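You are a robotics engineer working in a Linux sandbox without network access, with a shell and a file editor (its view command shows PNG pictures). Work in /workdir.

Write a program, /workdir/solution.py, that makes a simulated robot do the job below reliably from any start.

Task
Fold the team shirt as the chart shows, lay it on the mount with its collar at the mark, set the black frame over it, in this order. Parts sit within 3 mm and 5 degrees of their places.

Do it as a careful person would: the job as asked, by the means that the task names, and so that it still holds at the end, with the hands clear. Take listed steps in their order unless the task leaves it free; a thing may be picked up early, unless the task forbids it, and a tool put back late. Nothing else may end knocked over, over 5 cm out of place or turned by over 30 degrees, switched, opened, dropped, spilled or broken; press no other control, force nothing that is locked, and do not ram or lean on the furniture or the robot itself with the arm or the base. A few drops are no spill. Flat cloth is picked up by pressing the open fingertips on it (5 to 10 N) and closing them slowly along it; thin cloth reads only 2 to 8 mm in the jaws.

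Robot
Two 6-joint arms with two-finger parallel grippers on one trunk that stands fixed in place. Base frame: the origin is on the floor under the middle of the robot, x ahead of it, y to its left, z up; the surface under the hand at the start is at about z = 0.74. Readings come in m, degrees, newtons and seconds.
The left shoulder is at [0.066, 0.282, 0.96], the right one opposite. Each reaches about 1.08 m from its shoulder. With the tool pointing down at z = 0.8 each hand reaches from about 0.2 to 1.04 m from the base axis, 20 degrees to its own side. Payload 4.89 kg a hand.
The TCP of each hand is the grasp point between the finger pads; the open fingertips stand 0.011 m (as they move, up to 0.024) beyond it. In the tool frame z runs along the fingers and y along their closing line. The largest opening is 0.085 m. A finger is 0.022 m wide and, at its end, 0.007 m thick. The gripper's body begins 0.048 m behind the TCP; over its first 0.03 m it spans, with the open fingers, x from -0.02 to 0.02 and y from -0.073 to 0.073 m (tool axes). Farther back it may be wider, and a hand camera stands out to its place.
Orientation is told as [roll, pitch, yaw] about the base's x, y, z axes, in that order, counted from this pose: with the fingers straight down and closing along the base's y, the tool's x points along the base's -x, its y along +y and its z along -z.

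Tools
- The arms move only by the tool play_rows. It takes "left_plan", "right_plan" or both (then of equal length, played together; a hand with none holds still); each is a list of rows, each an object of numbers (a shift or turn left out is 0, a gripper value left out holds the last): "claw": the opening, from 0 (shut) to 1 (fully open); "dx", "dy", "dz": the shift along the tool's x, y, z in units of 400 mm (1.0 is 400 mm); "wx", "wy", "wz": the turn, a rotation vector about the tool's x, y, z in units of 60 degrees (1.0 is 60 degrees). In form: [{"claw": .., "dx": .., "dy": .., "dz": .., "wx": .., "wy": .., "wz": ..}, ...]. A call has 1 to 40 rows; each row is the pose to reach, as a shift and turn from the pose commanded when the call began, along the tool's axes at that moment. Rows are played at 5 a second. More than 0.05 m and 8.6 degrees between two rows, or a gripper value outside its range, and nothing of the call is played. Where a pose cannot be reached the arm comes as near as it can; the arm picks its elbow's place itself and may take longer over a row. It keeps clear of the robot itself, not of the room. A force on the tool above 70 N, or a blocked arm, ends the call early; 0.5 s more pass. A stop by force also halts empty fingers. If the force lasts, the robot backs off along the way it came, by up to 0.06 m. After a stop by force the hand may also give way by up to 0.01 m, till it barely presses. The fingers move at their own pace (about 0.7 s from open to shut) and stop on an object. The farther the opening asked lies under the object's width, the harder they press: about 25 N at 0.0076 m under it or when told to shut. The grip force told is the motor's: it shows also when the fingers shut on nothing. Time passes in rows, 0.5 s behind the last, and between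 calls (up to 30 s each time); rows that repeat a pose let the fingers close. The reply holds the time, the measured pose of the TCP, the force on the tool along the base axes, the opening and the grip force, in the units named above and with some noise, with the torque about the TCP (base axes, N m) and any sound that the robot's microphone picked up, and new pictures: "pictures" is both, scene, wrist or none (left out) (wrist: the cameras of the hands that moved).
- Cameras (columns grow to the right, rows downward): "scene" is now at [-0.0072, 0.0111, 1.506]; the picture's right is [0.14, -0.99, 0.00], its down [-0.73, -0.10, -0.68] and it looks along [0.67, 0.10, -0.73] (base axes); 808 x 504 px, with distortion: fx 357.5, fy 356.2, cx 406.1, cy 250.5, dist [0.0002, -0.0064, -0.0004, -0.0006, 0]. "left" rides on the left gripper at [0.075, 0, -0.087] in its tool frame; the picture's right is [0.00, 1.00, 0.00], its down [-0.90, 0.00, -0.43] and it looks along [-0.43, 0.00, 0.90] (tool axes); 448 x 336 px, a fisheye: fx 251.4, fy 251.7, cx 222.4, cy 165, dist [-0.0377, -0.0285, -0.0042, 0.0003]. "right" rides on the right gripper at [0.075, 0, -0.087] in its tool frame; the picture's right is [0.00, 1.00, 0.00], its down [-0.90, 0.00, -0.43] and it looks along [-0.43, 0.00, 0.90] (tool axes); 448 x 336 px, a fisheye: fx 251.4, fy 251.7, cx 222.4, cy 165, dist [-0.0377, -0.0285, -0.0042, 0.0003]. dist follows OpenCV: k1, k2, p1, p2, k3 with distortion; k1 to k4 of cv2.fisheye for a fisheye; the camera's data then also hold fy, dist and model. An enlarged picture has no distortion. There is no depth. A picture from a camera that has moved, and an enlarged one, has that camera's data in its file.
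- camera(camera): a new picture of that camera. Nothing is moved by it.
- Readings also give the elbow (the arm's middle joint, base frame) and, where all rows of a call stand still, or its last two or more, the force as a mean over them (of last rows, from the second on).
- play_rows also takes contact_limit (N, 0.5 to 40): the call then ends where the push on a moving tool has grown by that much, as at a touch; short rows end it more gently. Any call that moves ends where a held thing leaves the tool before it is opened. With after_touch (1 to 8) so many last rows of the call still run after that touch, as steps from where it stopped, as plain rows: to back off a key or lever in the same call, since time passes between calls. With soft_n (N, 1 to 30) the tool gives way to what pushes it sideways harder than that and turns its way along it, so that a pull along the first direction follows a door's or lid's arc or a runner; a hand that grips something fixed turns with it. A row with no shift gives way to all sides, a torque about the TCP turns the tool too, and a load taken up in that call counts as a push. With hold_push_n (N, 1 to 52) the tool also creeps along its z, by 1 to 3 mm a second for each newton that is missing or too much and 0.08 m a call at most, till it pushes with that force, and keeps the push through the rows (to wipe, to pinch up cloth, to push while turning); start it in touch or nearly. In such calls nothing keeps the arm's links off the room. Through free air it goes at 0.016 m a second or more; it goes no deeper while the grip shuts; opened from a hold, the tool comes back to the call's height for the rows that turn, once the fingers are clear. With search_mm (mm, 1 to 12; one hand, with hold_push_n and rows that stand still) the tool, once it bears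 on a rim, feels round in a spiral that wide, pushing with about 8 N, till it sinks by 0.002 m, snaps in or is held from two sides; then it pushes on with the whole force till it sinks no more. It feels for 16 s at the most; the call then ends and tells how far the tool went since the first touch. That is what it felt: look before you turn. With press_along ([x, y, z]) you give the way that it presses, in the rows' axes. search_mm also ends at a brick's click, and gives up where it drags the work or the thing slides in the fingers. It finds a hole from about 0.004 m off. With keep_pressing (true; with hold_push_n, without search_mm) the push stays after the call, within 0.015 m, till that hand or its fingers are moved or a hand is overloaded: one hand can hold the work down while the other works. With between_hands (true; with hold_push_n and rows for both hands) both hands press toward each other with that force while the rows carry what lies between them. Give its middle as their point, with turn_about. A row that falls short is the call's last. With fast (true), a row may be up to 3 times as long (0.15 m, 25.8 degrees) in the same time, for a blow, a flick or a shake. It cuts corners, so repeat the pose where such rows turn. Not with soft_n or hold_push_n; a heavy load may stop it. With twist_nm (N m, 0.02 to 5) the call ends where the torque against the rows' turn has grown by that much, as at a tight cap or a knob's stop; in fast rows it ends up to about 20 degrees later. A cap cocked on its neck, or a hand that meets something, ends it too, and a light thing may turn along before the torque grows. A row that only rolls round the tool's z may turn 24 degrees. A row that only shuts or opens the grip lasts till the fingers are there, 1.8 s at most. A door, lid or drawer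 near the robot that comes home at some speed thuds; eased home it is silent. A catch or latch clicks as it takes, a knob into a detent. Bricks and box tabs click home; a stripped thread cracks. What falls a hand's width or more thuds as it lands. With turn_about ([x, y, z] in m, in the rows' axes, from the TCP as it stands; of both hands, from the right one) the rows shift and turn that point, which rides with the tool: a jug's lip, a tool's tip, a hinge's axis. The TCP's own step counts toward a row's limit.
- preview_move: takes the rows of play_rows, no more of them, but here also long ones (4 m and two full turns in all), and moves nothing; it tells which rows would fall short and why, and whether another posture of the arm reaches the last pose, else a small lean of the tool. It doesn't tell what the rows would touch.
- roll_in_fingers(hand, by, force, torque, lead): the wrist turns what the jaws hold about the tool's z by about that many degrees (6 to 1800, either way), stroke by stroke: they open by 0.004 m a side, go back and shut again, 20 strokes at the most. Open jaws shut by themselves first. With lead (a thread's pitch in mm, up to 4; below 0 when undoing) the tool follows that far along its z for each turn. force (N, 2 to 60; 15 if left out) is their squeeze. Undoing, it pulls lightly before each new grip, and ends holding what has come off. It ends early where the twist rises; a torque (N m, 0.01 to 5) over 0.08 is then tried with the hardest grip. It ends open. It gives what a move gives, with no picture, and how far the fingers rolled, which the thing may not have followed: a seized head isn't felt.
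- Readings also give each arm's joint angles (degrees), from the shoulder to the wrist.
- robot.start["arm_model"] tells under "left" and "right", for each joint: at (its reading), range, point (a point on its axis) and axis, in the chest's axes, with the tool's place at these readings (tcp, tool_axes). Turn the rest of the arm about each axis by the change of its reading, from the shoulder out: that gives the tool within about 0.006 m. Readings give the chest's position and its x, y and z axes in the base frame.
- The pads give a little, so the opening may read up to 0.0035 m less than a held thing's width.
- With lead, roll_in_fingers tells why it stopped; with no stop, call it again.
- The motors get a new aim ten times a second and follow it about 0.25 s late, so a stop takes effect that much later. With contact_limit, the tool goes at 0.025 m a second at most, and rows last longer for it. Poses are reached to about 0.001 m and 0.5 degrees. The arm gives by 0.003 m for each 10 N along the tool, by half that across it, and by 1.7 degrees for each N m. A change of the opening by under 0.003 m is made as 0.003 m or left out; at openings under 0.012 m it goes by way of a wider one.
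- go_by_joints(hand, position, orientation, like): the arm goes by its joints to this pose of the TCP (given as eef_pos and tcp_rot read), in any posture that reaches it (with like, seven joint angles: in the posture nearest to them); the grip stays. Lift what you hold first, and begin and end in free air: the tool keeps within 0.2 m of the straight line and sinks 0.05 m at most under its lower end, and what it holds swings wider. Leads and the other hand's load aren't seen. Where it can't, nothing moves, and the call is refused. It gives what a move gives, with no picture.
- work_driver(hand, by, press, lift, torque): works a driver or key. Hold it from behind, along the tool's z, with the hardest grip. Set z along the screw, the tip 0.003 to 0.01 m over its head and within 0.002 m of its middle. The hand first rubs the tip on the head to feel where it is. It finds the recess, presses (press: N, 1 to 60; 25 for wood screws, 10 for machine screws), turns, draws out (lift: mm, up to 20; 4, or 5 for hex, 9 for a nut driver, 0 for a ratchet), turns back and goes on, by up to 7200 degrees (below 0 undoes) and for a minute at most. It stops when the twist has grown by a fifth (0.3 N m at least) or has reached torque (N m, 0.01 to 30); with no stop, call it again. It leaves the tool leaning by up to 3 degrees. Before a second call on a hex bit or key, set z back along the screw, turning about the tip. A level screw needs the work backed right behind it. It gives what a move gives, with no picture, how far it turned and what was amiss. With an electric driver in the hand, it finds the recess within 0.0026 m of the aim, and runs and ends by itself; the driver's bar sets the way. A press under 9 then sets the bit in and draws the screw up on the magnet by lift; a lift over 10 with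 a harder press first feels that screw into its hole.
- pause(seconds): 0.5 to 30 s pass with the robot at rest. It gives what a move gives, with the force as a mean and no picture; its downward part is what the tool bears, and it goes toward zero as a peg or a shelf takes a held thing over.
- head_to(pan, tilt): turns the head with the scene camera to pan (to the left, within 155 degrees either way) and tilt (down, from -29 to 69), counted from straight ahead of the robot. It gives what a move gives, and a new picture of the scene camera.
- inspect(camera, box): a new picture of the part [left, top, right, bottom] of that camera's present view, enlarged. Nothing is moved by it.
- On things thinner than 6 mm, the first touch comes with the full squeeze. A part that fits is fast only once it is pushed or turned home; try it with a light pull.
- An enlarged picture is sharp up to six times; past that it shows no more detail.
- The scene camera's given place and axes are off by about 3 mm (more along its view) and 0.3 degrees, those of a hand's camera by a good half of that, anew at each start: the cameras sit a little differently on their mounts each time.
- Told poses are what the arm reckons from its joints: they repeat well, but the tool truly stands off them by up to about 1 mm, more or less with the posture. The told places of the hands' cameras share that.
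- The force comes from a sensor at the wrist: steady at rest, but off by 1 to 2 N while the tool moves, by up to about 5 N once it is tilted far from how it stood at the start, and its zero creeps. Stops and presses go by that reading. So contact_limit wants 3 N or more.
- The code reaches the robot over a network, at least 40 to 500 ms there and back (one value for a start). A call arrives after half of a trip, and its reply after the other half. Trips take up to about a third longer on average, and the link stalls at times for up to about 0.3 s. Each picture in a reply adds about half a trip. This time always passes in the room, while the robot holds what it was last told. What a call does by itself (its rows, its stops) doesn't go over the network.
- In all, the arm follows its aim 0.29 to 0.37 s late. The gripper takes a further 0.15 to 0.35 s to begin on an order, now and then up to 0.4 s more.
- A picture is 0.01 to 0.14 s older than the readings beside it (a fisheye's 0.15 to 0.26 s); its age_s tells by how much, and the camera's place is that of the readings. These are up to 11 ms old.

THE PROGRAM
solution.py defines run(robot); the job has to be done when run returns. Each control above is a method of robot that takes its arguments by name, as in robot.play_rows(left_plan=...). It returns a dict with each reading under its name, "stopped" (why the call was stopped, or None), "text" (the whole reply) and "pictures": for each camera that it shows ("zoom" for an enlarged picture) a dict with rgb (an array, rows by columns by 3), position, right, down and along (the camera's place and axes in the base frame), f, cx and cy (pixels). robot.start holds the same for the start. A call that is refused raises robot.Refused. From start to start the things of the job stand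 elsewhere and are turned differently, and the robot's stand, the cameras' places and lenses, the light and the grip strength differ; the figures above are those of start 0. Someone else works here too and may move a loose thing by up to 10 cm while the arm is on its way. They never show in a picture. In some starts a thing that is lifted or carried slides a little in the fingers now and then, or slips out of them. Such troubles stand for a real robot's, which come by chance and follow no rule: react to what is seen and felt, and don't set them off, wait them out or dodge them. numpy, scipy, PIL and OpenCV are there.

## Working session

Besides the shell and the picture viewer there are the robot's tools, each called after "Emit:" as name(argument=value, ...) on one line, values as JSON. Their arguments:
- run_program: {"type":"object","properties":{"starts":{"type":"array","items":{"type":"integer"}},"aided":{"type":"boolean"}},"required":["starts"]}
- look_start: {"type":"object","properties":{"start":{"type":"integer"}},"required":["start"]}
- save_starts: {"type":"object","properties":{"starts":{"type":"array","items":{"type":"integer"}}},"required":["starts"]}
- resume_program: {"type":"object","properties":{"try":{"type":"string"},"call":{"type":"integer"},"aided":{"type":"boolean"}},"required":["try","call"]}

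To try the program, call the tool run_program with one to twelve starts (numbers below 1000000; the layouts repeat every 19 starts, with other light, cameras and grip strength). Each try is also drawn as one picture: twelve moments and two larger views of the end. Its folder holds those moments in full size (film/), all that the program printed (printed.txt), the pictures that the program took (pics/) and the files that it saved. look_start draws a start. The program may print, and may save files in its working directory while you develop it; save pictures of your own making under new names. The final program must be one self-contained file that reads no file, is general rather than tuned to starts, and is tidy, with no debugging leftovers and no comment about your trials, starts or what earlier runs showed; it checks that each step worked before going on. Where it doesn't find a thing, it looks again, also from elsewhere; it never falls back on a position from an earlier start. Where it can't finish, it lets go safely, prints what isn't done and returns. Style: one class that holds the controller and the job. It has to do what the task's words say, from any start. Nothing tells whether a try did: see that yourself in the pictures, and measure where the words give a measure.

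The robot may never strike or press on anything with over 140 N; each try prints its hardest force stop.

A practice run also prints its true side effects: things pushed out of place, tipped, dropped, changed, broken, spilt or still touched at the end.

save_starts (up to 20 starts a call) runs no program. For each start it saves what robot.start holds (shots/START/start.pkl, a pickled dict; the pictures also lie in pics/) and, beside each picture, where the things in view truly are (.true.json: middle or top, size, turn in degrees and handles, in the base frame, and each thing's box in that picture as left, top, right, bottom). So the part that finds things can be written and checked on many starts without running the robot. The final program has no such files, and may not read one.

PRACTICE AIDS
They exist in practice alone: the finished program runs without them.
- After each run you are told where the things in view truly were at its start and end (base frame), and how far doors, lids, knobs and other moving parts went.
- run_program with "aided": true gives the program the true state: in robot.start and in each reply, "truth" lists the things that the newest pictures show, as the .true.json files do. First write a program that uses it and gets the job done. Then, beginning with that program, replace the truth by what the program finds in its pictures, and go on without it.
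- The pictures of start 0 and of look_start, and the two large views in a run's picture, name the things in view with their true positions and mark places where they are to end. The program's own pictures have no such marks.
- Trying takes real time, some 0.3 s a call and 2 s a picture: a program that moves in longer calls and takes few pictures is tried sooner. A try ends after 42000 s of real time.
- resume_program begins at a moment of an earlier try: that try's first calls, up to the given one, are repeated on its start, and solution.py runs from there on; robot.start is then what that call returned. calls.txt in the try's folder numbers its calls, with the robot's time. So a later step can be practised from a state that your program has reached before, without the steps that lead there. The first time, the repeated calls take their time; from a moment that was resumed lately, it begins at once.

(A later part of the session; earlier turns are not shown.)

```bash
cd /workdir && sed -n 1,560p core.py
```

```text
"""Frames a team shirt: folds it by the chart, lays it on the mount, sets the box frame over it."""

from collections import namedtuple
from itertools import product

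import cv2
import numpy as np
from scipy.ndimage import map_coordinates
from scipy.spatial import cKDTree
from scipy.spatial.transform import Rotation

HANDS = ("left", "right")
SIDE = {"left": 1, "right": -1}
UP = np.array([0.0, 0.0, 1.0])
TOOL_DOWN = np.diag([-1.0, 1.0, -1.0])
JAW = 0.085  # largest opening
TIP = 0.024  # shut fingertips beyond the TCP
HALF_FINGER = 0.011
FULL_STRETCH = 0.808  # the most that is asked of upper arm and forearm together
PITCHES = range(-32, 53, 4)  # a negative one lowers the hand's camera
FINGER_ROW = 196  # a hand camera's picture is free of the fingers above this row
PINCH_OPENING = 0.028
PINCH_INSET = 0.011  # from the cloth's edge to the middle of the jaws
FIRST_CREASE = 0.097  # from the shirt's middle; the pinch draws it some 7 mm farther in
SECOND_CREASE = 0.183  # from the first, and likewise
BEND = 0.005  # cloth that a crease takes up
CLOTH_GIVE = 0.0015  # by which drawn cloth springs back
HEM_CREASE = 0.19  # from the hem; the pinch and the turning over both draw more cloth over the crease
HEM_MARGIN = 0.015  # from the strip's side to the middle of the jaws
END_GRIP = 0.069  # from the middle of the folded shirt to each hand
FOLD_INSET = 0.19  # of the fold behind the bench's edge, so that the shoulders overhang it
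SCOOP_TILT = 42  # any more brings the wrists onto the robot's stand

# A lower fingertip's way up under the overhang: how far behind the bench's edge, how high, and the opening.
SCOOP = [(-0.055, -0.036, JAW), (-0.014, -0.036, JAW), (-0.026, -0.014, JAW), (-0.018, 0.006, 0.06),
         (-0.005, -0.003, 0.04), (-0.004, 0.0, 0.02)]
DEEPER = [(-0.006, 0.022, 0.0), (-0.021, 0.009, 0.04)] + SCOOP[-2:]
BOTH_HALVES = 0.005  # the least opening with both shoulder and hem in the jaws

# The open end's way over the mount: how far past its middle, and how high over it.
LAY = [(-0.21, 0.24), (-0.21, 0.24), (-0.21, 0.18), (-0.08, 0.15), (-0.01, 0.105), (0.035, 0.048), (0.052, 0.021), (0.105, 0.012)]

# Half of the flat shirt's outline: u runs from the hem to the collar, v across.
HALF_SHIRT = [(0.0, 0.1665), (0.264, 0.1675), (0.251, 0.205), (0.341, 0.260), (0.409, 0.146),
              (0.440, 0.066), (0.451, 0.055), (0.442, 0.042), (0.436, 0.015)]
SHIRT = np.array(HALF_SHIRT + [(u, -v) for u, v in reversed(HALF_SHIRT)])
HALF_BODY = 0.1665
NECK = 0.436
FOLDED = (0.22, 0.18)  # length and width by the chart

# A box: its size, the heights of its foot and top over the bench, the colour channel that shows
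# it best, and whether it is brighter (1) or darker (-1) than what lies round it.
Box = namedtuple("Box", "name length width foot top channel shade")
BOARD = Box("mount", 0.264, 0.224, 0.008, 0.016, 2, 1)
FRAME = Box("frame", 0.292, 0.252, 0.0, 0.08, 0, -1)
WALL = 0.0125
RIMS = {BOARD: Box("mount's base", FRAME.length, FRAME.width, 0.0, BOARD.foot, 2, -1),
        FRAME: Box("frame's opening", FRAME.length - 2 * WALL, FRAME.width - 2 * WALL, FRAME.top, FRAME.top, 0, -1)}
GRIP_HEIGHT = 0.067  # of the fingertips on the frame's wall, just over its glass
CARRY_LIFT = 0.072

# A spot on the cloth's edge, the heading off the cloth there, and its place on that edge (see edge_spot).
Edge = namedtuple("Edge", "spot outward corner")


# ---------------------------------------------------------------- plane geometry
# A place is (x, y, heading in degrees) in the base frame.

def way(degrees):
    return np.array([np.cos(np.radians(degrees)), np.sin(np.radians(degrees)), 0.0])


def heading(vector):
    return np.degrees(np.arctan2(vector[1], vector[0]))


def wrap(degrees, period=360.0):
    return (degrees + period / 2) % period - period / 2


def to_base(place, points):
    axes = np.array([way(place[2])[:2], way(place[2] + 90)[:2]])
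    return np.asarray(place[:2]) + np.asarray(points, float) @ axes


def to_local(place, points):
    axes = np.array([way(place[2])[:2], way(place[2] + 90)[:2]])
    return (np.asarray(points, float)[..., :2] - np.asarray(place[:2])) @ axes.T


def along_outline(corners, step=0.002):
    """Evenly spaced points on a closed polygon, and the normal at each."""
    points, normals = [], []
    for a, b in zip(corners, np.roll(corners, -1, 0)):
        length = np.linalg.norm(b - a)
        count = max(1, int(length / step))
        points.append(a + (b - a) * np.arange(count)[:, None] / count)
        normals.append(np.tile([-(b - a)[1] / length, (b - a)[0] / length], (count, 1)))
    return np.vstack(points), np.vstack(normals)


def fit_outline(corners, points, place, keep=None):
    """Moves a polygon onto seen edge points. Gives its place and the share of it that was matched."""
    model, normals = along_outline(corners)
    if keep is not None:
        model, normals = model[keep(model)], normals[keep(model)]
    place = np.array(place, float)
    tree = cKDTree(points)
    for scale in np.geomspace(0.04, 0.003, 25):
        distance, nearest = tree.query(to_base(place, model))
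        miss = np.sum((to_local(place, points[nearest]) - model) * normals, 1)
        weight = 1 / (1 + (distance / scale) ** 2)
        rows = np.c_[normals, normals[:, 1] * model[:, 0] - normals[:, 0] * model[:, 1]]
        step = np.linalg.lstsq(rows * weight[:, None], miss * weight, rcond=None)[0]
        place = np.r_[to_base(place, step[:2]), place[2] + np.degrees(step[2])]
    return place, np.mean(distance < 0.006)


def corners_of(box):
    return np.array([(1, 1), (1, -1), (-1, -1), (-1, 1)]) * (box.length / 2, box.width / 2)


def fit_box(outline, near_heading):
    """The place, length and width of the box round an outline that heads as the outline's two sides do."""
    turn = min(near_heading + np.arange(-30, 31), key=lambda turn: np.ptp(to_local((0, 0, turn), outline), axis=0).prod())
    local = to_local((0, 0, turn), outline)
    u, v = (local - (local.min(0) + local.max(0)) / 2).T
    sides = [(np.abs(u) < 0.65 * u.max()) & (side * v > 0) for side in (1, -1)]
    turn += np.degrees(np.mean([np.polyfit(u[side], v[side], 1)[0] for side in sides]))
    local = to_local((0, 0, turn), outline)
    return np.r_[to_base((0, 0, turn), (local.min(0) + local.max(0)) / 2), turn], np.ptp(local, axis=0)


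def fit_line(x, y, tolerance):
    """Slope and offset of the line that most of the points lie on, and their share."""
    best = np.ones(len(x), bool)
    most = 0
    picks = np.linspace(0, len(x) - 1, 14).astype(int)
    for i in picks:
        for j in picks[picks > i]:
            if abs(x[j] - x[i]) > 1e-3:
                near = np.abs(y[i] + (y[j] - y[i]) / (x[j] - x[i]) * (x - x[i]) - y) < tolerance
                if near.sum() > most:
                    best, most = near, near.sum()
    slope, offset = np.polyfit(x[best], y[best], 1)
    return slope, offset, best.mean()


# ---------------------------------------------------------------- pictures

def project(picture, points):
    """Pixel coordinates of points in the base frame."""
    rays = np.asarray(points, float) - picture["position"]
    depth = np.maximum(rays @ picture["along"], 1e-3)
    x, y = rays @ picture["right"] / depth, rays @ picture["down"] / depth
    r2 = x * x + y * y
    if picture.get("model") == "fisheye":
        k, radius = picture["dist"], np.sqrt(r2) + 1e-9
        angle = np.arctan(radius)
        gain = angle * np.polyval([k[3], k[2], k[1], k[0], 1.0], angle ** 2) / radius
        x, y = x * gain, y * gain
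    elif "dist" in picture:
        k1, k2, p1, p2, k3 = picture["dist"]
        gain = np.polyval([k3, k2, k1, 1.0], np.minimum(r2, 3.0))
        x, y = (x * gain + 2 * p1 * x * y + p2 * (r2 + 2 * x * x),
                y * gain + 2 * p2 * x * y + p1 * (r2 + 2 * y * y))
    return np.stack([picture["cx"] + picture["f"] * x, picture["cy"] + picture.get("fy", picture["f"]) * y], -1)


def top_view(picture, place, u_range, v_range, z, step=0.001):
    """The picture redrawn on a level plane (rows along u, columns along v), and each cell's (u, v)."""
    cells = np.stack(np.meshgrid(np.arange(*u_range, step), np.arange(*v_range, step), indexing="ij"), -1)
    pixels = project(picture, np.dstack([to_base(place, cells), np.full(cells.shape[:2], z)])).astype(np.float32)
    return cv2.remap(picture["rgb"], pixels[..., 0], pixels[..., 1], cv2.INTER_LINEAR), cells


def is_red(rgb):
    """Where a picture shows the shirt's colour at half its strength or more, however pale the light makes it."""
    r, g, b = np.moveaxis(cv2.GaussianBlur(rgb, (3, 3), 0).astype(np.float32), -1, 0)
    redness = np.where((r > 45) & (g - b < 0.24 * (r - b)), (r - g) / np.maximum(r, 1), 0)
    return redness > 0.55 * np.median(np.r_[redness[redness > 0.3], 0.6])


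def largest_blob(mask):
    """The largest patch of a mask with its holes filled, and the cells on its edge."""
    mask = cv2.morphologyEx(mask.astype(np.uint8), cv2.MORPH_OPEN, np.ones((3, 3), np.uint8))
    contours = cv2.findContours(mask, cv2.RETR_EXTERNAL, cv2.CHAIN_APPROX_NONE)[0]
    filled = np.zeros_like(mask)
    if not contours:
        return filled > 0, np.zeros((0, 2), int)
    edge = max(contours, key=cv2.contourArea)
    cv2.drawContours(filled, [edge], -1, 1, cv2.FILLED)
    return filled > 0, edge[:, 0, ::-1]


def cloth_outline(picture, z, step=0.0015):
    """Edge points and area of the red cloth on the bench, in the base frame."""
    view, cells = top_view(picture, (0, 0, 0), (0.3, 1.25), (-0.85, 0.75), z, step)
    blob, edge = largest_blob(is_red(view))
    return cells[edge[:, 0], edge[:, 1]], blob.sum() * step ** 2


def fit_shirt(outline, headings, last=None):
    """The place of the shirt's body, whatever its sleeves do, and the share of it that was matched."""
    def body(points):
        return (points[:, 0] < 0.22) | (np.abs(points[:, 1]) < 0.14)

    guesses = [np.r_[outline.mean(0) - 0.235 * way(turn)[:2], turn] for turn in headings] + [last] * (last is not None)
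    return max((fit_outline(SHIRT, outline, guess, body) for guess in guesses), key=lambda fit: fit[1])


def red_share(picture, place, u_range, z):
    """The share of a band along a place's heading that has the shirt's colour."""
    return np.mean(is_red(top_view(picture, place, u_range, (-0.04, 0.04), z)[0]))


def shows_print(picture, place, neck, z):
    """Whether the chest's print shows below the neck, which lies so far ahead of a place."""
    return red_share(picture, place, (neck - 0.17, neck - 0.07), z) < 0.92


def find_bench_edge(picture, near, z):
    """The bench's front edge before the point near, as a place that heads away from the robot."""
    view, cells = top_view(picture, (near[0], near[1], 0), (-0.45, 0.1), (-0.3, 0.3), z, 0.002)
    view = cv2.GaussianBlur(view, (3, 3), 0).astype(np.float32)
    warmth = (view[..., 0] - view[..., 2]) / (view.max(-1) + 1)
    lit = view.max(-1) > 50
    grey = np.median(warmth[-130:][(lit & ~is_red(view.astype(np.uint8)))[-130:]])
    top = lit & (np.abs(warmth - grey) < 0.12)
    wood = lit & (warmth > grey + 0.15) & (view[..., 1] - view[..., 2] > 0.3 * (view[..., 0] - view[..., 2]))
    runs = np.cumsum(top, 0)[::-1]
    woods = np.cumsum(wood, 0)[::-1]
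    score = (runs[:-12] - runs[6:-6]) + (woods[6:-6] - woods[12:])
    rows = len(top) - 7 - np.argmax(score >= np.maximum(score.max(0) - 1, 9), 0)
    seen = score.max(0) >= 9
    if seen.sum() < 40:
        return None
    points = cells[rows[seen], np.nonzero(seen)[0]]
    slope, offset, share = fit_line(points[:, 1], points[:, 0], 0.004)
    return np.array([near[0] + offset, near[1], -np.degrees(np.arctan(slope))]) if share > 0.4 else None


def shade_at(picture, points, channel):
    """Log brightness at points in the base frame; NaN where the picture doesn't show them."""
    image = np.log(cv2.GaussianBlur(picture["rgb"][..., channel].astype(np.float32), (3, 3), 0) + 10)
    if picture.get("model") == "fisheye":
        image = image[:FINGER_ROW]
    pixels = project(picture, points)
    return map_coordinates(image, [pixels[..., 1], pixels[..., 0]], order=1, cval=np.nan)


def refine_bench_edge(picture, edge, z):
    """The bench's edge close to a place on it, as a hand camera shows it on both sides of the folded shirt."""
    cells = np.moveaxis(np.mgrid[-0.03:0.03:0.0005, 0.11:0.14:0.002], 0, -1)
    points = to_base(edge, [cells, cells * (1, -1)])
    shades = shade_at(picture, np.insert(points, 2, z, -1), 2)
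    rises = np.nan_to_num(shades[:, 8:] - shades[:, :-8]).mean((0, 2))
    if rises.max() < 0.1:
        raise RuntimeError("the bench's edge is not under the hand's camera")
    return np.r_[to_base(edge, (cells[rises.argmax() + 5, 0, 0], 0)), edge[2]]


def silhouette(picture, box, centres, turn, z, step):
    """Points on a box's outline as a camera sees it, for each of its centres, and the outward normals."""
    points, normals = (to_base((0, 0, turn), part) for part in along_outline(corners_of(box), step))
    normals *= np.sign(np.sum(points * normals, 1))[:, None]
    points = np.asarray(centres)[..., None, :] + points
    far = np.sum((points - picture["position"][:2]) * normals, -1) > 0
    return np.concatenate([points, z + np.where(far, box.top, box.foot)[..., None]], -1), np.c_[normals, 0 * normals[:, 0]]


def search_box(picture, outlines, centres, turns, z, gap):
    """Of all these centres and headings, the place where a box's outlines show best."""
    best = (-np.inf, None)
    for turn in turns:
        scores = np.zeros(len(centres))
        for box in outlines:
            points, normals = silhouette(picture, box, centres, turn, z, 0.03)
            inside, outside = shade_at(picture, [points - gap * normals, points + gap * normals], box.channel)
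            scores += np.nan_to_num(np.clip(box.shade * (inside - outside), -0.1, 0.3)).mean(1)
        best = max(best, (scores.max(), np.r_[centres[scores.argmax()], turn]), key=lambda found: found[0])
    return best[1]


def refine_box(picture, box, place, z):
    """Fits a box's outline to the edges near a place. Gives its place and the share that was matched."""
    centres = place[:2] + np.mgrid[-0.03:0.031:0.003, -0.03:0.031:0.003].reshape(2, -1).T
    outlines = [box, RIMS[box]] if picture.get("model") == "fisheye" else [box]
    place = search_box(picture, outlines, centres, place[2] + np.arange(-6, 6.1, 1.5), z, 0.004)
    for reach in (0.007, 0.005):
        points, normals = silhouette(picture, box, place[:2], place[2], z, 0.002)
        offsets = np.arange(-reach, reach, 0.0002)[:, None, None]
        shades = np.exp(shade_at(picture, points + offsets * normals, box.channel))
        falls = np.nan_to_num(box.shade * (shades[:-16] - shades[16:]) / shades.mean(0))
        edges = (points + offsets[falls.argmax(0) + 8, 0] * normals)[falls.max(0) > 0.04, :2]
        if len(edges) < 50:
            return place, 0.0
        place = fit_outline(corners_of(box), edges, place)[0]
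    miss = np.abs((np.abs(to_local(place, edges)) - corners_of(box)[0]).max(1))
    return place, np.sum(miss < 0.003) / max(np.isfinite(shades).all(0).sum(), 0.7 * len(points))


def seen_outline(picture, near, z, radius=0.06):
    """Points on the cloth's edge round a spot, as a hand camera shows them past its fingers."""
    place = (near[0], near[1], 0)
    view, cells = top_view(picture, place, (-radius, radius), (-radius, radius), z)
    points = to_base(place, cells)
    pixels = project(picture, np.dstack([points, np.full(cells.shape[:2], z)]))
    clear = np.all((pixels > 4) & (pixels < (picture["rgb"].shape[1] - 4, FINGER_ROW)), -1)
    clear = cv2.erode(np.pad(clear[1:-1, 1:-1], 1).astype(np.uint8), np.ones((5, 5), np.uint8)) > 0
    edge = largest_blob(is_red(view))[1]
    edge = edge[clear[edge[:, 0], edge[:, 1]]]
    return points[edge[:, 0], edge[:, 1]]


def merged_outline(pictures, near, z):
    """The cloth's outlines in several pictures from above, laid on their common middle."""
    outlines = [seen_outline(picture, near, z, 0.3) for picture in pictures]
    if min(map(len, outlines)) < 300:
        raise RuntimeError("the shirt is not under the hand's camera")
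    middle = np.mean([outline.mean(0) for outline in outlines], 0)
    return np.vstack([outline - outline.mean(0) + middle for outline in outlines])


def edge_spot(outline, near, outward, corner):
    """The point of an edge to pinch, close to near; outward heads off the cloth.

    corner is None for the edge straight ahead, 0 for its outermost peak, or the signed distance
    to keep from the corner that lies to the left (+) or right (-) of that heading.
    """
    place = (near[0], near[1], outward)
    local = to_local(place, outline)
    local = local[np.hypot(*local.T) < 0.045]
    if len(local) < 12:
        raise RuntimeError("the cloth's edge is not where it was seen")
    ahead, across = local.T
    if corner is None:
        shift = 0.0
    elif corner == 0:
        shift = across[ahead > ahead.max() - 0.004].mean()
    else:
        sign = np.sign(corner)
        shift = sign * (sign * across[ahead > ahead.max() - 0.025]).max() - corner
    band = np.abs(across - shift) < 0.005
    if not band.any() or np.hypot(np.percentile(ahead[band], 80), shift) > 0.038:
        raise RuntimeError("the cloth's edge is not where it was seen")
    return to_base(place, (np.percentile(ahead[band], 80), shift))


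# ---------------------------------------------------------------- arm geometry
# A pose is (x, y, z, roll, pitch, yaw) of the TCP.

def axes_of(pose):
    return Rotation.from_euler("xyz", pose[3:], degrees=True).as_matrix() @ TOOL_DOWN


def pose_at(point, angles, first=None):
    """The pose that puts the lowest edge of the shut fingertips at a point; or the edge that was lowest at first."""
    lean = axes_of(np.r_[point, angles if first is None else first])[2, 0]
    return np.r_[point - axes_of(np.r_[point, angles]) @ (-HALF_FINGER * np.clip(4 * lean, -1, 1), 0, TIP), angles]


def hinged(yaw, tilt, pitch):
    """The angles of a leaning tool that is tilted about the level line across its jaws."""
    return Rotation.from_euler("ZXY", (yaw, tilt, pitch), degrees=True).as_euler("xyz", degrees=True)


def tip_rise(opening):
    """How far the fingertips draw back as the jaws open."""
    return 0.013 * (opening / JAW) ** 2.4


def shifted(pose, shift):
    return pose + np.r_[shift, 0, 0, 0]


def arm_state(hand, pose):
    """The arm at a pose: how far it is stretched, the heading of its plane, and its wrist's roll."""
    across, _, along = axes_of(pose).T
    wrist = pose[:3] - 0.242 * along - arm_base(hand)
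    swing = heading(wrist) + SIDE[hand] * np.degrees(np.arcsin(min(1, 0.134 / np.hypot(*wrist[:2]))))
    link = np.cross(along, way(swing + 90))
    link /= np.linalg.norm(link)
    end = wrist - 0.1 * link
    roll = np.degrees(np.arctan2(np.cross(link, across) @ along, -link @ across))
    return np.hypot(end @ way(swing), end[2]), swing, roll


def arm_base(hand):
    return np.array([0.06, 0.42 * SIDE[hand], 0.96])


def unwound(hand, pose):
    """The pose with its yaw counted so that the wrist gets there within its range."""
    _, swing, roll = arm_state(hand, pose)
    return np.r_[pose[:5], swing + roll + wrap(pose[5] - swing - roll)]


def can_follow(hand, poses):
    """Whether the arm reaches all the poses, one after another, without its wrist running into its stop."""
    last = None
    for pose in poses:
        stretch, _, roll = arm_state(hand, pose)
        if stretch > FULL_STRETCH or abs(roll) > 171 or last is not None and abs(roll - last) > 180:
            return False
        last = roll
    return True


def leaning(hand, points, yaws, least=0, tilts=0):
    """Poses through the points at these yaws and tilts that lean about the jaws' closing line as the reach asks,
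    and by least at least. None if nothing reaches."""
    for skew in (0, -8, 8):
        turns = np.broadcast_to(yaws, len(points)) + skew
        first, last = ([p for p in PITCHES if p <= -least and can_follow(hand, [pose_at(points[i], (0, p, turns[i]))])]
                       for i in (0, -1))
        for ends in sorted(product(first, last), key=sum, reverse=True):
            angles = [hinged(*now) for now in np.broadcast(turns, tilts, np.linspace(*ends, len(points)))]
            poses = [pose_at(point, now, angles[0]) for point, now in zip(points, angles)]
            if can_follow(hand, poses):
                return poses
    return None


def holding(hand, points, yaws):
    """Poses through the points at these yaws, all with the same lean, the least that reaches; or None."""
    for pitch, half_turn in product(sorted(PITCHES, key=abs)[:-3], (0, 180)):
        poses = [pose_at(point, (0, pitch, yaw + half_turn)) for point, yaw in zip(points, yaws)]
        if can_follow(hand, poses):
            return poses
    return None


def within_reach(hand, pose):
    """The pose, drawn back toward the shoulder as far as the arm needs."""
    while arm_state(hand, pose)[0] > FULL_STRETCH:
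        pose = shifted(pose, -0.005 * way(heading(pose[:3] - arm_base(hand))))
    return pose


def arch(start, end, height, count):
    """Points along a flat arch from start to end."""
    angles = np.linspace(0, np.pi, count)[:, None]
    return start + (end - start) * (1 - np.cos(angles)) / 2 + UP * height * np.sin(angles)


class ShirtFramer:
    """The controller of both arms, and the job."""

    def __init__(self, robot):
        self.robot = robot
        self.now = dict(robot.start)
        self.table = 0.74
        self.scene = None
        self.above = []
        self.bench = None
        self.edge = None
        self.shirt = None
        self.mount = None
        self.mount_home = None

    # ------------------------------------------------------------ moving

    def call(self, control, **arguments):
        reply = getattr(self.robot, control)(**arguments)
        self.now.update(reply)
        return reply

    def pose(self, hand):
        return unwound(hand, np.r_[self.now[hand + "_eef_pos"], self.now[hand + "_tcp_rot"]])

    def width(self, hand):
        return self.now[hand + "_gripper_width"]

    def row(self, hand, pose, opening):
        here = self.pose(hand)
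        back = axes_of(here).T
        turn = Rotation.from_matrix(back @ axes_of(pose)).as_rotvec(degrees=True)
        row = dict(zip(("dx", "dy", "dz", "wx", "wy", "wz"), np.r_[back @ (pose - here)[:3] / 0.4, turn / 60].tolist()))
        return row if opening is None else dict(row, claw=float(opening / JAW))

    def move(self, paths, opening=None, step=0.045, pictures="none", **options):
        """Takes hands through their lists of poses, in step. Tells whether they got to the end."""
        corners = np.array([[self.pose(hand)] + [unwound(hand, pose) for pose in path] for hand, path in paths.items()])
        poses = []
        for start, end in zip(corners.swapaxes(0, 1)[:-1], corners.swapaxes(0, 1)[1:]):
            count = np.ceil(max(np.linalg.norm((end - start)[:, :3], axis=1).max() / step,
                                np.linalg.norm((end - start)[:, 3:], axis=1).max() / 7.0, 1))
            poses += [start + (end - start) * (i + 1) / count for i in range(int(count))]
        for first in range(0, len(poses), 40):
            part = poses[first:first + 40]
            plans = {hand + "_plan": [self.row(hand, pose[i], opening) for pose in part] for i, hand in enumerate(paths)}
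            reply = self.call("play_rows", **plans, **options, pictures=pictures if first + 40 >= len(poses) else "none")
            if reply["stopped"] or any(np.linalg.norm((self.pose(hand) - part[-1][i])[:3]) > 0.008
                                       for i, hand in enumerate(paths)):
                return False
        return True

    def travel(self, goals, opening=None, **options):
        """Goes up clear of the things on the bench, across, and down to the goals."""
        paths = {}
        for hand, goal in goals.items():
            here = self.pose(hand)
            clear = self.table + (0.15 if np.linalg.norm((goal - here)[:2]) > 0.03 else 0.0)
            paths[hand] = [within_reach(hand, shifted(pose, UP * max(0, clear - pose[2]))) for pose in (here, goal)] + [goal]
        if not self.move(paths, opening, **options):
            raise RuntimeError("an arm did not get to its place")

    def grip(self, hands, openings, **options):
        plans = {hand + "_plan": [{"claw": float(opening / JAW)} for opening in openings] for hand in hands}
        return self.call("play_rows", **plans, **options)

    def park(self, yaws):
        """Takes hands out of the head camera's view of the bench."""
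        self.travel({hand: np.array([0.4, 0.56 * SIDE[hand], self.table + 0.32, 0, 0, yaw]) for hand, yaw in yaws.items()})

    def point(self, place, u, v, height=0.0):
        return np.r_[to_base(place, (u, v)), self.table + height]

    # ------------------------------------------------------------ looking

    def views(self):
        """Pictures of the bench from the head, each from another side, with both arms out of the way."""
        self.park(dict.fromkeys(HANDS, 0))
        for pan in (0, 20, -20):
            self.scene = self.call("head_to", pan=pan, tilt=45)["pictures"]["scene"]
            yield self.scene

    def zoom(self, points):
        pixels = project(self.scene, points)
        low = np.maximum(pixels.min(0), 0)
        high = np.minimum(pixels.max(0), np.array(self.scene["rgb"].shape[1::-1]) - 1)
        return self.call("inspect", camera="scene", box=[int(x) for x in np.r_[low, high]])["pictures"]["zoom"]

    def look_at_cloth(self, height=0.003):
        """The outline of the shirt, seen from the head."""
        for picture in self.views():
            outline, area = cloth_outline(picture, self.table + height)
            if area > 0.02:
                low, high = outline.min(0) - 0.05, outline.max(0) + 0.05
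                picture = self.zoom([(x, y, self.table) for x in (low[0], high[0]) for y in (low[1], high[1])])
                return cloth_outline(picture, self.table + height)[0]
        raise RuntimeError("the shirt is not to be seen")

    def look_for(self, box):
        """The place of the mount or the frame, seen from the head. It heads along its length."""
        centres = to_base(self.bench, np.mgrid[0.05:0.5:0.012, -0.7:0.75:0.012].reshape(2, -1).T)
        turns = self.bench[2] + (np.arange(-90, 90, 5) if box is FRAME else np.arange(-40, 41, 5))
        for picture in self.views():
            place = search_box(picture, [box], centres, turns, self.table, 0.008)
            place, share = refine_box(picture, box, place, self.table)
            if share > 0.4:
                return place
        raise RuntimeError(f"the {box.name} is not to be seen")

    def overhead(self, spot, height):
        """Two pictures from above a spot, from opposite sides so that the camera's own errors cancel."""
        hand, other = HANDS if spot[1] > 0.2 else HANDS[::-1]
        self.park({other: 0})
        self.above = []
```

```bash
cd /workdir && sed -n 560,1100p core.py
```

```text
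        self.above = []
        for yaw in sorted((-90, 90), key=lambda yaw: abs(yaw - self.pose(hand)[5])):
            self.travel({hand: within_reach(hand, np.r_[spot[:2], self.table + height + 0.28, 0, 0, yaw])}, JAW)
            self.above.append(self.grip([hand], [JAW], pictures="wrist")["pictures"][hand])
        return self.above

    def locate(self, box, last=None):
        """A box's exact place. The search begins where it last lay, if that is known."""
        for guess in (last, None):
            guess = self.look_for(box) if guess is None else guess
            places, shares = zip(*(refine_box(picture, box, guess, self.table) for picture in self.overhead(guess, box.top)))
            if min(shares) > 0.55 and np.linalg.norm((places[0] - places[1])[:2]) < 0.02:
                return np.mean(places, 0)
        raise RuntimeError(f"the {box.name} is not where the head sees it")

    def survey(self, height):
        """The exact outline of the partly or wholly folded shirt."""
        middle = self.look_at_cloth(height).mean(0)
        return merged_outline(self.overhead(middle, height), middle, self.table + height)

    # ------------------------------------------------------------ handling cloth

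    def pinch(self, edges, poses, height=0.002, opening=PINCH_OPENING, inset=PINCH_INSET):
        """Pinches the cloth at its edges, near the poses planned for that.

        Gives how far each edge truly lay from its spot, or nothing if a hand got no hold.
        """
        yaws = {hand: pose[5] for hand, pose in poses.items()}
        self.park(yaws)
        try:
            self.travel({hand: within_reach(hand, pose_at(np.r_[edge.spot, self.table + 0.055], poses[hand][3:]))
                         for hand, edge in edges.items()}, opening)
            pictures = self.grip(edges, [opening], pictures="wrist")["pictures"]
            shifts, paths = {}, {}
            for hand, edge in edges.items():
                spot = edge_spot(seen_outline(pictures[hand], edge.spot, self.table + height), *edge)
                shifts[hand] = np.r_[spot - edge.spot, 0]
                middle = np.r_[spot, self.table + height] - inset * way(edge.outward)
                paths[hand] = [pose_at(middle + UP * lift, poses[hand][3:]) for lift in (0.03, 0.006)]
            if self.move(paths):
                self.press_and_shut(list(edges), opening)
                if self.holds(edges):
                    return shifts
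            self.let_go(edges)
        except RuntimeError as trouble:
            print(f"No hold on the cloth: {trouble}.")
        self.park(yaws)
        return {}

    def press_and_shut(self, hands, opening):
        """Presses the open fingertips down and shuts them; together, if the hands lean alike."""
        down = {hand: axes_of(self.pose(hand)).T @ -UP for hand in hands}
        alike = abs(down[hands[0]][0] - down[hands[-1]][0]) < 0.16
        for group in [hands] if alike else [[hand] for hand in hands]:
            self.grip(group, [opening] * 5 + [0], hold_push_n=7, press_along=np.mean([down[hand] for hand in group], 0).tolist())

    def holds(self, hands):
        return all(0.0008 < self.width(hand) < 0.02 for hand in hands)

    def let_go(self, hands, sweep=0 * UP, opening=PINCH_OPENING):
        """Opens the fingers, and strokes the pinched ends flat on the way out."""
        self.grip(hands, [opening])
        self.move({hand: [within_reach(hand, shifted(self.pose(hand), sweep + lift * UP)) for lift in (0, 0.04)]
                   for hand in hands}, step=0.02)

    def set_down(self):
        """Lowers whatever the hands still hold onto the bench, and lets go of it."""
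        hands = [hand for hand in HANDS if self.holds([hand])]
        if not hands:
            return
        poses = {hand: self.pose(hand) for hand in hands}
        if min(to_local(self.bench, pose)[0] for pose in poses.values()) < -0.02:
            self.move({hand: [within_reach(hand, shifted(pose, 0.4 * way(self.bench[2])))] for hand, pose in poses.items()})
        drop = min(self.pose(hand)[2] for hand in hands) - self.table - TIP - 0.01
        self.move({hand: [shifted(self.pose(hand), -max(drop, 0) * UP)] for hand in hands}, contact_limit=6)
        self.let_go(hands, opening=0.045)

    def fold_course(self, hand, edge, crease, heights, camera, count=9, lean=0, tilt=0):
        """The poses that carry an edge over a crease, a place that heads toward it; None if out of reach.

        heights are those of the edge, the arch and the landing. The hand's camera goes toward camera.
        At the top of the arch the wrist is tilted aside by tilt.
        """
        u, v = to_local(crease, edge.spot - PINCH_INSET * way(edge.outward)[:2])
        points = arch(self.point(crease, u, v, heights[0]), self.point(crease, BEND - u, v, heights[2]), heights[1], count)
        share = np.linspace(0, 1, count)
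        yaws = camera + 180 + wrap(edge.outward + 90 - camera, 180) - 2 * wrap(edge.outward - crease[2]) * share
        return leaning(hand, points, yaws, lean, tilt * np.sin(np.pi * share))

    def take(self, edges, courses, **options):
        """Pinches edges at the start of their courses. Gives the courses moved to where the edges lay."""
        shifts = self.pinch(edges, {hand: courses[hand][0] for hand in edges}, **options)
        return {hand: [within_reach(hand, shifted(pose, shift)) for pose in courses[hand][1:]] for hand, shift in shifts.items()}

    def carry(self, paths, **options):
        if not (paths and self.move(paths, 0.0, **options) and self.holds(paths)):
            raise RuntimeError("the hands have no hold")

    def slide(self, spots, place, goal, height):
        """Presses open fingertips on spots (u, v, turn) of the cloth, and draws it from its place to a goal."""
        paths = {hand: holding(hand, [self.point(at, u, v, height - tip_rise(0.08)) for at in (place, goal)],
                               [at[2] + turn for at in (place, goal)]) for hand, (u, v, turn) in spots.items()}
        if not all(paths.values()):
            raise RuntimeError("the cloth lies out of reach")
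        self.travel({hand: shifted(path[0], 0.02 * UP) for hand, path in paths.items()}, 0.08)
        for hand, path in paths.items():
            self.move({hand: [shifted(path[0], -0.012 * UP)]}, step=0.01, contact_limit=3)
        gain = 1 + CLOTH_GIVE / max(CLOTH_GIVE, *(np.linalg.norm((end - start)[:2]) for start, end in paths.values()))
        self.move({hand: [self.pose(hand), self.pose(hand) + gain * (path[1] - path[0])] for hand, path in paths.items()},
                  step=0.012, hold_push_n=4)
        self.move({hand: [within_reach(hand, shifted(self.pose(hand), 0.06 * UP))] for hand in spots})

    # ------------------------------------------------------------ handling the mount and the frame

    def push_mount(self, goal):
        """Pushes the mount to a place on its left, with both open fingertips against its base."""
        u, v = to_local(self.mount, goal)
        touch = -np.array([u / v, 1]) * (FRAME.width / 2 + HALF_FINGER)
        course = [(self.mount, 0.01, 0.03), (self.mount, 0.01, 0.0025), (goal, 0, 0.0025), (goal, 0.01, 0.03)]
        poses = [pose_at(self.point(at, touch[0], touch[1] - gap, height - tip_rise(0.08)), (0, 0, at[2] + 90))
                 for at, gap, height in course]
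        self.travel({"right": poses[0]}, 0.08)
        if self.move({"right": poses[1:2]}, step=0.01, contact_limit=5) and self.move({"right": poses[2:]}, step=0.015):
            self.mount = goal

    def clasp(self, poses):
        """Shuts hands on the frame's walls at these poses, or higher where the frame stands higher."""
        self.travel({hand: within_reach(hand, shifted(pose, 0.045 * UP)) for hand, pose in poses.items()}, 0.045)
        for hand, pose in poses.items():
            if not self.move({hand: [pose]}, step=0.015, contact_limit=5):
                self.move({hand: [shifted(self.pose(hand), 0.004 * UP)]})
        self.grip(poses, [0.0, 0.0])
        if any(abs(self.width(hand) - WALL) > 0.005 for hand in poses):
            self.unclasp(poses)
            raise RuntimeError("the hands missed the frame's walls")

    def unclasp(self, hands):
        self.grip(hands, [0.045, 0.045])
        self.move({hand: [within_reach(hand, shifted(self.pose(hand), 0.05 * UP))] for hand in hands})

    def drag_frame(self, hand, frame, shifts, rest=0.0):
        """Draws the frame along by the wall that lies ahead, so that it doesn't turn.

        On the mount it is held by the wall behind instead, which would else ride up on the board.
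        """
        half = corners_of(FRAME)[0] - WALL / 2
        ahead = to_local((0, 0, frame[2]), shifts[0]) / half * (-1 if rest else 1)
        wall = np.argmax(np.abs(ahead))
        spot = np.clip(ahead / abs(ahead[wall]), -0.7, 0.7)
        spot[wall] = np.sign(ahead[wall])
        points = [self.point(frame, *spot * half, GRIP_HEIGHT + rest) + np.r_[shift, 0] for shift in [(0, 0), *shifts]]
        poses = holding(hand, points, [wrap(frame[2] + 90 * (1 - wall), 180)] * len(points))
        if poses is None:
            raise RuntimeError("the frame stands out of reach")
        self.park({other: 0 for other in HANDS if other != hand})
        self.clasp({hand: poses[0]})
        self.move({hand: poses[1:]}, step=0.02)
        self.unclasp([hand])

    def frame_courses(self, stations):
        """The poses of both hands on opposite walls of the frame as it passes the stations
        (x, y, heading, lift), with the grips that need the least lean. None if out of reach."""
        end, flank = corners_of(FRAME)[0] - WALL / 2
        choices = []
        for u, v, turn in ((-end, 0.06, 90), (-end, 0.085, 90), (-0.105, flank, 0), (-0.05, flank, 0)):
            courses = {hand: holding(hand, [self.point(at, side * u, side * v, GRIP_HEIGHT + at[3]) for at in stations],
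                                     [at[2] + turn for at in stations]) for hand, side in SIDE.items()}
            if all(courses.values()):
                choices.append(courses)
        return min(choices, key=lambda courses: sum(course[0][4] ** 2 for course in courses.values()), default=None)

    def plan_carry(self, frame, goal, rest):
        """Both hands' courses that lift the frame, carry it to a goal and set it down at the height rest."""
        frame = np.r_[frame[:2], goal[2] - 60 + wrap(frame[2] - goal[2] + 60, 180)]
        return self.frame_courses([np.r_[frame, 0], *np.linspace(np.r_[frame, CARRY_LIFT], np.r_[goal, CARRY_LIFT], 16),
                                   np.r_[goal, rest + 0.025], np.r_[goal, rest]])

    def carry_frame(self, courses):
        """Carries the frame along its courses. If it lands high, it is circled about till it sinks."""
        if courses is None:
            raise RuntimeError("the frame's way is out of reach")
        self.clasp({hand: course[0] for hand, course in courses.items()})
        self.carry({hand: course[1:-1] for hand, course in courses.items()}, step=0.03)
        for radius in (0.003, 0.005, None):
            self.move({hand: [np.r_[self.pose(hand)[:2], course[-1][2] - 0.001, course[-1][3:]]] for hand, course in courses.items()},
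                      step=0.002, contact_limit=4)
            high = np.mean([self.pose(hand)[2] - course[-1][2] for hand, course in courses.items()])
            if radius is None or not 0.002 < high < 0.011 or not self.holds(HANDS):
                break
            circle = [radius * way(turn) for turn in range(0, 361, 45)] + [0 * UP]
            self.move({hand: [shifted(self.pose(hand), shift - 0.001 * UP) for shift in circle] for hand in HANDS}, step=0.002)
        self.unclasp(HANDS)

    def frame_is_down(self, frame):
        """Feels over two opposite corners whether a wall rides on the mount's board."""
        for side in (1, -1):
            corner = side * (corners_of(FRAME)[0] - WALL / 2)
            poses = holding("right", [self.point(frame, *corner, BOARD.foot + FRAME.top + gap) for gap in (0.025, 0.003)], (0, 0))
            self.travel({"right": poses[0]}, 0.0)
            if not self.move({"right": poses[1:] * 2}, step=0.004, contact_limit=3):
                return False
        return True

    # ------------------------------------------------------------ the job
    # Each step looks first. It gives True if it finds its work done; else it acts, and is called again.

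    def find_room(self):
        """Sets the bench's origin on its edge, before the free room between the mount and the frame.

        A frame that stands where both arms have to work is drawn a little aside.
        """
        middle = self.look_at_cloth().mean(0)
        edges = (find_bench_edge(picture, middle, self.table) for picture in self.views())
        self.bench = next((edge for edge in edges if edge is not None), None)
        if self.bench is None:
            raise RuntimeError("the bench's edge is not to be seen")
        right = to_local(self.bench, to_base(self.look_for(BOARD), corners_of(FRAME)))[:, 1].max() + 0.28
        frame = self.look_for(FRAME)
        u, v = to_local(self.bench, to_base(frame, along_outline(corners_of(FRAME))[0])).T
        left = np.min(v - np.interp(u, (0.2, 0.3), (0.31, 0.28)))
        wish = -to_base(self.bench, (0.4, 0))[1]
        if left < wish - 0.15:
            goal = to_base(self.bench, (0.18, to_local(self.bench, frame)[1] + wish - 0.13 - left))
            frame = self.locate(FRAME, frame)
            self.drag_frame("left", frame, [goal - frame[:2]])
            return False
        self.bench[:2] = to_base(self.bench, (0, np.clip(wish, right, max(left, right))))
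        return True

    def find_shirt(self, turns):
        """Finds the spread shirt, its collar turned about so from the bench's heading. Gives its outline."""
        outline = self.look_at_cloth()
        self.shirt, share = fit_shirt(outline, self.bench[2] + np.array(turns), self.shirt)
        if share < 0.2:
            raise RuntimeError("the shirt lies crumpled")
        return outline

    def turn_face_down(self):
        """Lifts the shirt by its hem and draws it back over the bench's edge, collar last."""
        self.find_shirt((0, 180))
        if not shows_print(self.scene, self.shirt, NECK, self.table):
            return True
        edges = {hand: Edge(to_base(self.shirt, (0, side * (HALF_BODY - 0.013))), self.shirt[2] + 180, -side * 0.013)
                 for hand, side in SIDE.items()}
        shifts = self.pinch(edges, {hand: np.r_[0, 0, 0, 0, 0, self.shirt[2] - side * 90] for hand, side in SIDE.items()})
        if not shifts:
            raise RuntimeError("the hands got no hold on the hem")
        half = np.linalg.norm((self.pose("left") - self.pose("right"))[:2]) / 2 + 0.002
        end = 0.425 - np.clip(self.bench[0] - 0.49, 0, 0.06)
        course = [(-0.10, 0.42), (-0.08, 0.16), (0.08, 0.06), (0.25, 0.045), (end - 0.015, 0.025), (end, 0.009)]
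        paths = {}
        for hand, side in SIDE.items():
            paths[hand] = [shifted(self.pose(hand), 0.04 * UP)]
            for u, height in course:
                point = self.point(self.bench, u, side * half, height) + np.mean(list(shifts.values()), 0)
                leans = sorted(product(side * np.arange(8 if u > 0.3 else 0, 49, 4), range(-16, 17, 8)), key=np.linalg.norm)
                poses = [pose_at(point, (*lean, self.bench[2] - side * 90)) for lean in leans]
                paths[hand].append(next((pose for pose in poses if can_follow(hand, [pose])), within_reach(hand, poses[-1])))
        self.shirt = None
        self.carry(paths)
        self.let_go(HANDS, 0.02 * way(self.bench[2]))
        return False

    def spread_sleeves(self):
        """Strokes the sleeves outward, and once more from farther in where one stays folded."""
        for groups, start, low in (([HANDS], 0.11, 0.009), ([[hand] for hand in HANDS], 0.045, 0.006)):
            outline = self.find_shirt([180])
            across = to_local(self.shirt, outline)[:, 1]
            stroke = [(0.335, start, 0.04), (0.335, start, low), (0.32, 0.19, 0.01), (0.305, 0.245, 0.026), (0.305, 0.245, 0.11)]
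            for hands in groups:
                if all((-SIDE[hand] * across).max() > 0.225 for hand in hands):
                    continue
                paths = {hand: leaning(hand, [self.point(self.shirt, u, -SIDE[hand] * v, height - tip_rise(0.04))
                                              for u, v, height in stroke], self.shirt[2] + SIDE[hand] * 90) for hand in hands}
                self.travel({hand: path[0] for hand, path in paths.items()}, 0.04)
                self.move({hand: path[1:] for hand, path in paths.items()}, step=0.025)
                self.park(dict.fromkeys(hands, 0))
        return True

    def fold_side(self, side, outline, crease):
        """Folds in what lies beyond a crease. One hand first lifts the sleeve out of the other arm's way to the hem."""
        out, along = (to_local(crease, outline) * (1, -side)).T
        edges = {}
        for part, half, bias, aim in (("sleeve", along < 0, -0.2, (crease[2] + side * 13, 0)),
                                      ("hem", along > 0.1, 1.0, (crease[2], -side * 0.013))):
            if np.any(half & (out > 0.03)):
                edges[part] = Edge(edge_spot(outline, outline[half][np.argmax((out + bias * along)[half])], *aim), *aim)
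        if not edges:
            return True
        for far, near, lean in ((*HANDS[::side], 0), (*HANDS[::-side], 20)):
            shapes = {"sleeve": ((0.002, 0.06, 0.015 if side > 0 else 0.024), self.bench[2] + 180, 13, 0, -22 * SIDE[near]),
                      "hem": ((0.002, 0.05, 0.014 if side > 0 else 0.017), self.bench[2] + 180, 8, lean)}
            hands = {"sleeve": near, "hem": far}
            courses = {hands[part]: self.fold_course(hands[part], edge, crease, *shapes[part]) for part, edge in edges.items()}
            if all(courses.values()):
                break
        else:
            raise RuntimeError("the cloth lies out of reach")
        paths = {}
        if "sleeve" in edges:
            paths = self.take({near: edges["sleeve"]}, courses)
            self.carry({hand: path[:5] for hand, path in paths.items()})
            del paths[near][:5]
        if "hem" in edges:
            paths.update(self.take({far: edges["hem"]}, courses) or self.take({far: edges["hem"]}, courses))
        self.carry(paths)
        self.let_go(paths, -0.02 * way(crease[2]))
        return False

    def fold_left_side(self):
        outline = self.find_shirt([180])
        return self.fold_side(1, outline, np.r_[to_base(self.shirt, (0.22, -FIRST_CREASE)), self.shirt[2] - 90])

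    def fold_right_side(self):
        """The second crease is laid at the chart's width from the first."""
        outline = self.look_at_cloth()
        if fit_box(outline, self.bench[2])[1][1] < FOLDED[1] + 0.03:
            return True
        shirt, _ = fit_shirt(outline, [self.shirt[2]], self.shirt)
        u, v = to_local(shirt, outline).T
        first = np.median(v[(np.abs(u - 0.22) < 0.03) & (v < 0)])
        return self.fold_side(-1, outline, np.r_[to_base(shirt, (0.22, first + SECOND_CREASE)), shirt[2] + 90])

    def plan_hem_fold(self, outline, strip, slants):
        """The hem's corners and the courses that take them to the collar; None if out of reach."""
        local = to_local(strip, outline)
        for slant in slants:
            edges = {}
            for hand, side in SIDE.items():
                aim = (strip[2] + side * slant, side * HEM_MARGIN if slant < 30 else 0)
                edges[hand] = Edge(edge_spot(outline, outline[np.argmax(local[:, 0] + side * local[:, 1])], *aim), *aim)
            crease = np.r_[np.mean([edge.spot for edge in edges.values()], 0) - HEM_CREASE * way(strip[2])[:2], strip[2]]
            courses = {hand: self.fold_course(hand, edges[hand], crease, (0.004, 0.11, 0.022), strip[2] + side * 90)
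                       for hand, side in SIDE.items()}
            if all(courses.values()):
                return edges, courses
        return None

    def fold_hem(self):
        """Folds the hem up to the collar. A strip that lies too far aside is first drawn toward the middle."""
        outline = self.survey(0.008)
        strip, size = fit_box(outline, self.bench[2])
        if size[0] < FOLDED[0] + 0.05:
            return True
        if size[0] < 0.36:
            raise RuntimeError("the hem lies folded half way")
        aside = to_local(self.bench, strip)[1]
        across = np.clip(aside - to_base(strip, (0.22, 0))[1], -0.15, 0.15) - aside
        plan = self.plan_hem_fold(outline, strip, (0, 15) if abs(across) > 0.04 else (0, 15, 30, 45))
        if plan is None:
            far, near = HANDS if across < 0 else HANDS[::-1]
            self.slide({far: (0.15, 0, 0), near: (-0.125, 0, 0)}, strip, np.r_[to_base(strip, (0, across)), strip[2]], 0.01)
        else:
            self.carry(self.take(*plan, height=0.006))
            self.let_go(HANDS, -0.048 * way(strip[2]) - 0.009 * UP)
        return False

    def lay_course(self, hand, mount):
        """The poses with which a hand lays the shirt on the field; None if out of reach."""
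        side, course = SIDE[hand], []
        for u, height in LAY:
            point = self.point(mount, u, side * END_GRIP, BOARD.top + height)
            poses = (pose_at(point, hinged(mount[2] - side * 90, side * lean / 2, -lean), 0 * UP) for lean in range(0, 21, 4))
            course.append(next((pose for pose in poses if can_follow(hand, [pose])), None))
        return None if any(pose is None for pose in course) else course

    def place_in_reach(self):
        """The nearest place to the mount's left where both hands would reach over it with ease."""
        slack = max(to_local(self.bench, self.mount)[0] - FRAME.length / 2 - 0.03, 0)
        places = [np.r_[to_base(self.mount, (-min(0.17 * across, slack), across)), self.mount[2]]
                  for across in np.arange(0, 0.6, 0.01)]
        for place in places:
            if place[1] > -0.25 and self.lay_course("left", place) and self.frame_courses([np.r_[place, CARRY_LIFT]]):
                return place
        raise RuntimeError("the mount stands out of reach")

    def draw_over_edge(self):
        """Draws the folded shirt, clear of the mount's way, till its open end stands out over the bench's edge."""
        if self.mount is None:
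            self.mount = self.locate(BOARD)
        packet, size = fit_box(self.survey(0.012), self.bench[2])
        near = np.r_[to_base(self.bench, (0, to_local(self.bench, packet)[1])), self.bench[2]]
        self.edge = np.mean([refine_bench_edge(picture, near, self.table) for picture in self.above], 0)
        packet[:2] = to_base(packet, (size[0] / 2 - FOLDED[0] / 2, 0))
        across = to_local(self.edge, self.place_in_reach())[1] + (FRAME.width + FOLDED[1]) / 2 + 0.045
        goal = np.r_[to_base(self.edge, (FOLD_INSET - FOLDED[0] / 2, max(across, 0))), self.edge[2]]
        if np.all(np.abs(to_local(goal, packet)) < (0.004, 0.012)) and abs(packet[2] - goal[2]) < 2.5:
            self.edge[:2] = to_base(self.edge, (0, to_local(self.edge, to_base(packet, (-0.08, 0)))[1]))
            return True
        self.slide({hand: (-0.015, side * 0.066, -side * 90) for hand, side in SIDE.items()}, packet, goal, 0.018)
        return False

    def bring_mount_in_reach(self):
        self.mount = self.locate(BOARD, self.mount)
        goal = self.place_in_reach()
        if np.linalg.norm((goal - self.mount)[:2]) < 0.005:
            return True
        self.mount_home = self.mount if self.mount_home is None else self.mount_home
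        self.push_mount(np.r_[to_base(goal, (0, 0.015)), goal[2]])
        return False

    def scoop_pose(self, hand, behind, height, opening):
        """The pose that has the lower fingertip at a spot of the bench's edge, before a shoulder."""
        angles = hinged(self.edge[2] - SIDE[hand] * 90, SIDE[hand] * SCOOP_TILT, 0)
        _, closing, along = axes_of(np.r_[0 * UP, angles]).T
        tip = self.point(self.edge, behind, SIDE[hand] * END_GRIP, height)
        return np.r_[tip + SIDE[hand] * closing * opening / 2 - along * (TIP - tip_rise(opening)), angles]

    def scoop(self):
        """Takes the open end from below. While the hem isn't caught too, the shoulders are drawn deeper into the jaws."""
        self.park({hand: -90 * side for hand, side in SIDE.items()})
        self.travel({hand: self.scoop_pose(hand, *SCOOP[0]) for hand in HANDS}, JAW)
        for stages in (SCOOP[1:], DEEPER, DEEPER):
            for stage in stages:
                self.move({hand: [self.scoop_pose(hand, *stage)] for hand in HANDS}, stage[2], step=0.02)
            self.grip(HANDS, [0.0])
            if min(map(self.width, HANDS)) > BOTH_HALVES or not self.holds(HANDS):
                break
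        if max(map(self.width, HANDS)) < BOTH_HALVES or not self.holds(HANDS):
            raise RuntimeError("the hands missed the shirt's open end")

    def turn_onto_mount(self):
        """Lifts the folded shirt by its open end and lays it on the field, fold first, which turns it over."""
        if red_share(self.above[0], self.mount, (-0.09, 0.09), self.table + BOARD.top) > 0.4:
            return True
        self.scoop()
        paths = {hand: [pose_at(self.point(self.edge, u, side * END_GRIP, height), hinged(self.edge[2] - side * 90, side * tilt, 0))
                        for u, height, tilt in ((0.01, 0.05, SCOOP_TILT), (0.07, 0.15, 25), (0.14, 0.26, 0))]
                 + self.lay_course(hand, self.mount) for hand, side in SIDE.items()}
        self.carry({hand: path[:-1] for hand, path in paths.items()}, step=0.035)
        self.grip(HANDS, [0.05])
        self.move({hand: [path[-1], within_reach(hand, shifted(path[-1], 0.04 * UP))] for hand, path in paths.items()}, step=0.02)
        self.mount = self.locate(BOARD, self.mount)
        return False

    def square_on_field(self, tolerance=0.0025):
        """Measures the folded shirt against the chart, and draws it to the middle of the field."""
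        self.mount = self.locate(BOARD, self.mount)
        z = self.table + BOARD.top + 0.012
        packet, size = fit_box(merged_outline(self.above, self.mount, z), self.mount[2])
        if np.abs(size - FOLDED).max() > 0.03 or not shows_print(self.above[0], packet, size[0] / 2, z):
            raise RuntimeError("the shirt does not lie as the chart shows")
        if np.linalg.norm((packet - self.mount)[:2]) < tolerance and abs(packet[2] - self.mount[2]) < 800 * tolerance:
            return True
        self.slide({hand: (-0.02, side * 0.066, -side * 90) for hand, side in SIDE.items()}, packet, self.mount, BOARD.top + 0.015)
        return False

    def set_frame(self):
        """Draws the frame up beside the mount, and from there lifts it over the shirt with both hands."""
        frame = self.locate(FRAME)
        apart = np.linalg.norm((frame - self.mount)[:2])
        if apart < 0.01 and self.frame_is_down(frame):
            return True
        across = max(0.02 - to_base(self.bench, (0.19, 0))[1], to_local(self.bench, self.mount)[1] + 0.37)
        beside = np.r_[to_base(self.bench, (0.19, across)), self.mount[2]]
        if apart < 0.28:
            self.carry_frame(self.plan_carry(frame, beside, 0.0))
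        elif np.linalg.norm((beside - frame)[:2]) > 0.06:
            self.drag_frame("left", frame, [(beside - frame)[:2]])
        elif self.square_on_field(0.006):
            self.carry_frame(self.plan_carry(frame, self.mount, BOARD.foot) or self.plan_carry(frame, beside, 0.0))
        return False

    def put_mount_back(self):
        """Draws the framed mount back to where it was found, and eases the frame off the board's edge."""
        if self.mount_home is None:
            return True
        frame = self.locate(FRAME)
        shift = (self.mount_home - frame)[:2]
        distance = np.linalg.norm(shift)
        if distance < 0.008:
            return self.frame_is_down(frame)
        self.drag_frame("right", frame, [shift * (1 + 0.003 / distance)] * 3 + [shift], BOARD.foot)
        return False

    def attempt(self, step, tries):
        """Repeats a step till it finds its work done. Gives what stands in the way, or None."""
        trouble = "it still doesn't look right"
        for _ in range(tries):
            try:
                if step():
                    return None
            except (RuntimeError, self.robot.Refused) as error:
                trouble = error
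                print(f"Trying again: {error}.")
                self.set_down()
        return trouble

    def work(self):
        steps = [("find room to work", self.find_room, 3),
                 ("spread the shirt face down", self.turn_face_down, 5),
                 ("spread its sleeves", self.spread_sleeves, 2),
                 ("fold the left side in", self.fold_left_side, 5),
                 ("fold the right side in", self.fold_right_side, 5),
                 ("fold the hem up", self.fold_hem, 6),
                 ("draw the shirt over the bench's edge", self.draw_over_edge, 5),
                 ("bring the mount within reach", self.bring_mount_in_reach, 5),
                 ("turn the shirt over onto the mount", self.turn_onto_mount, 6),
                 ("square it on the field", self.square_on_field, 4),
                 ("set the frame over it", self.set_frame, 10),
                 ("leave the mount in its place", self.put_mount_back, 4)]
        for done, (_, step, tries) in enumerate(steps):
            trouble = self.attempt(step, tries)
            if trouble is not None:
                print(f"Stopped because {trouble}. Not done: {'; '.join(name for name, _, _ in steps[done:])}.")
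                break
        self.park(dict.fromkeys(HANDS, 0))


def run(robot):
    ShirtFramer(robot).work()
```

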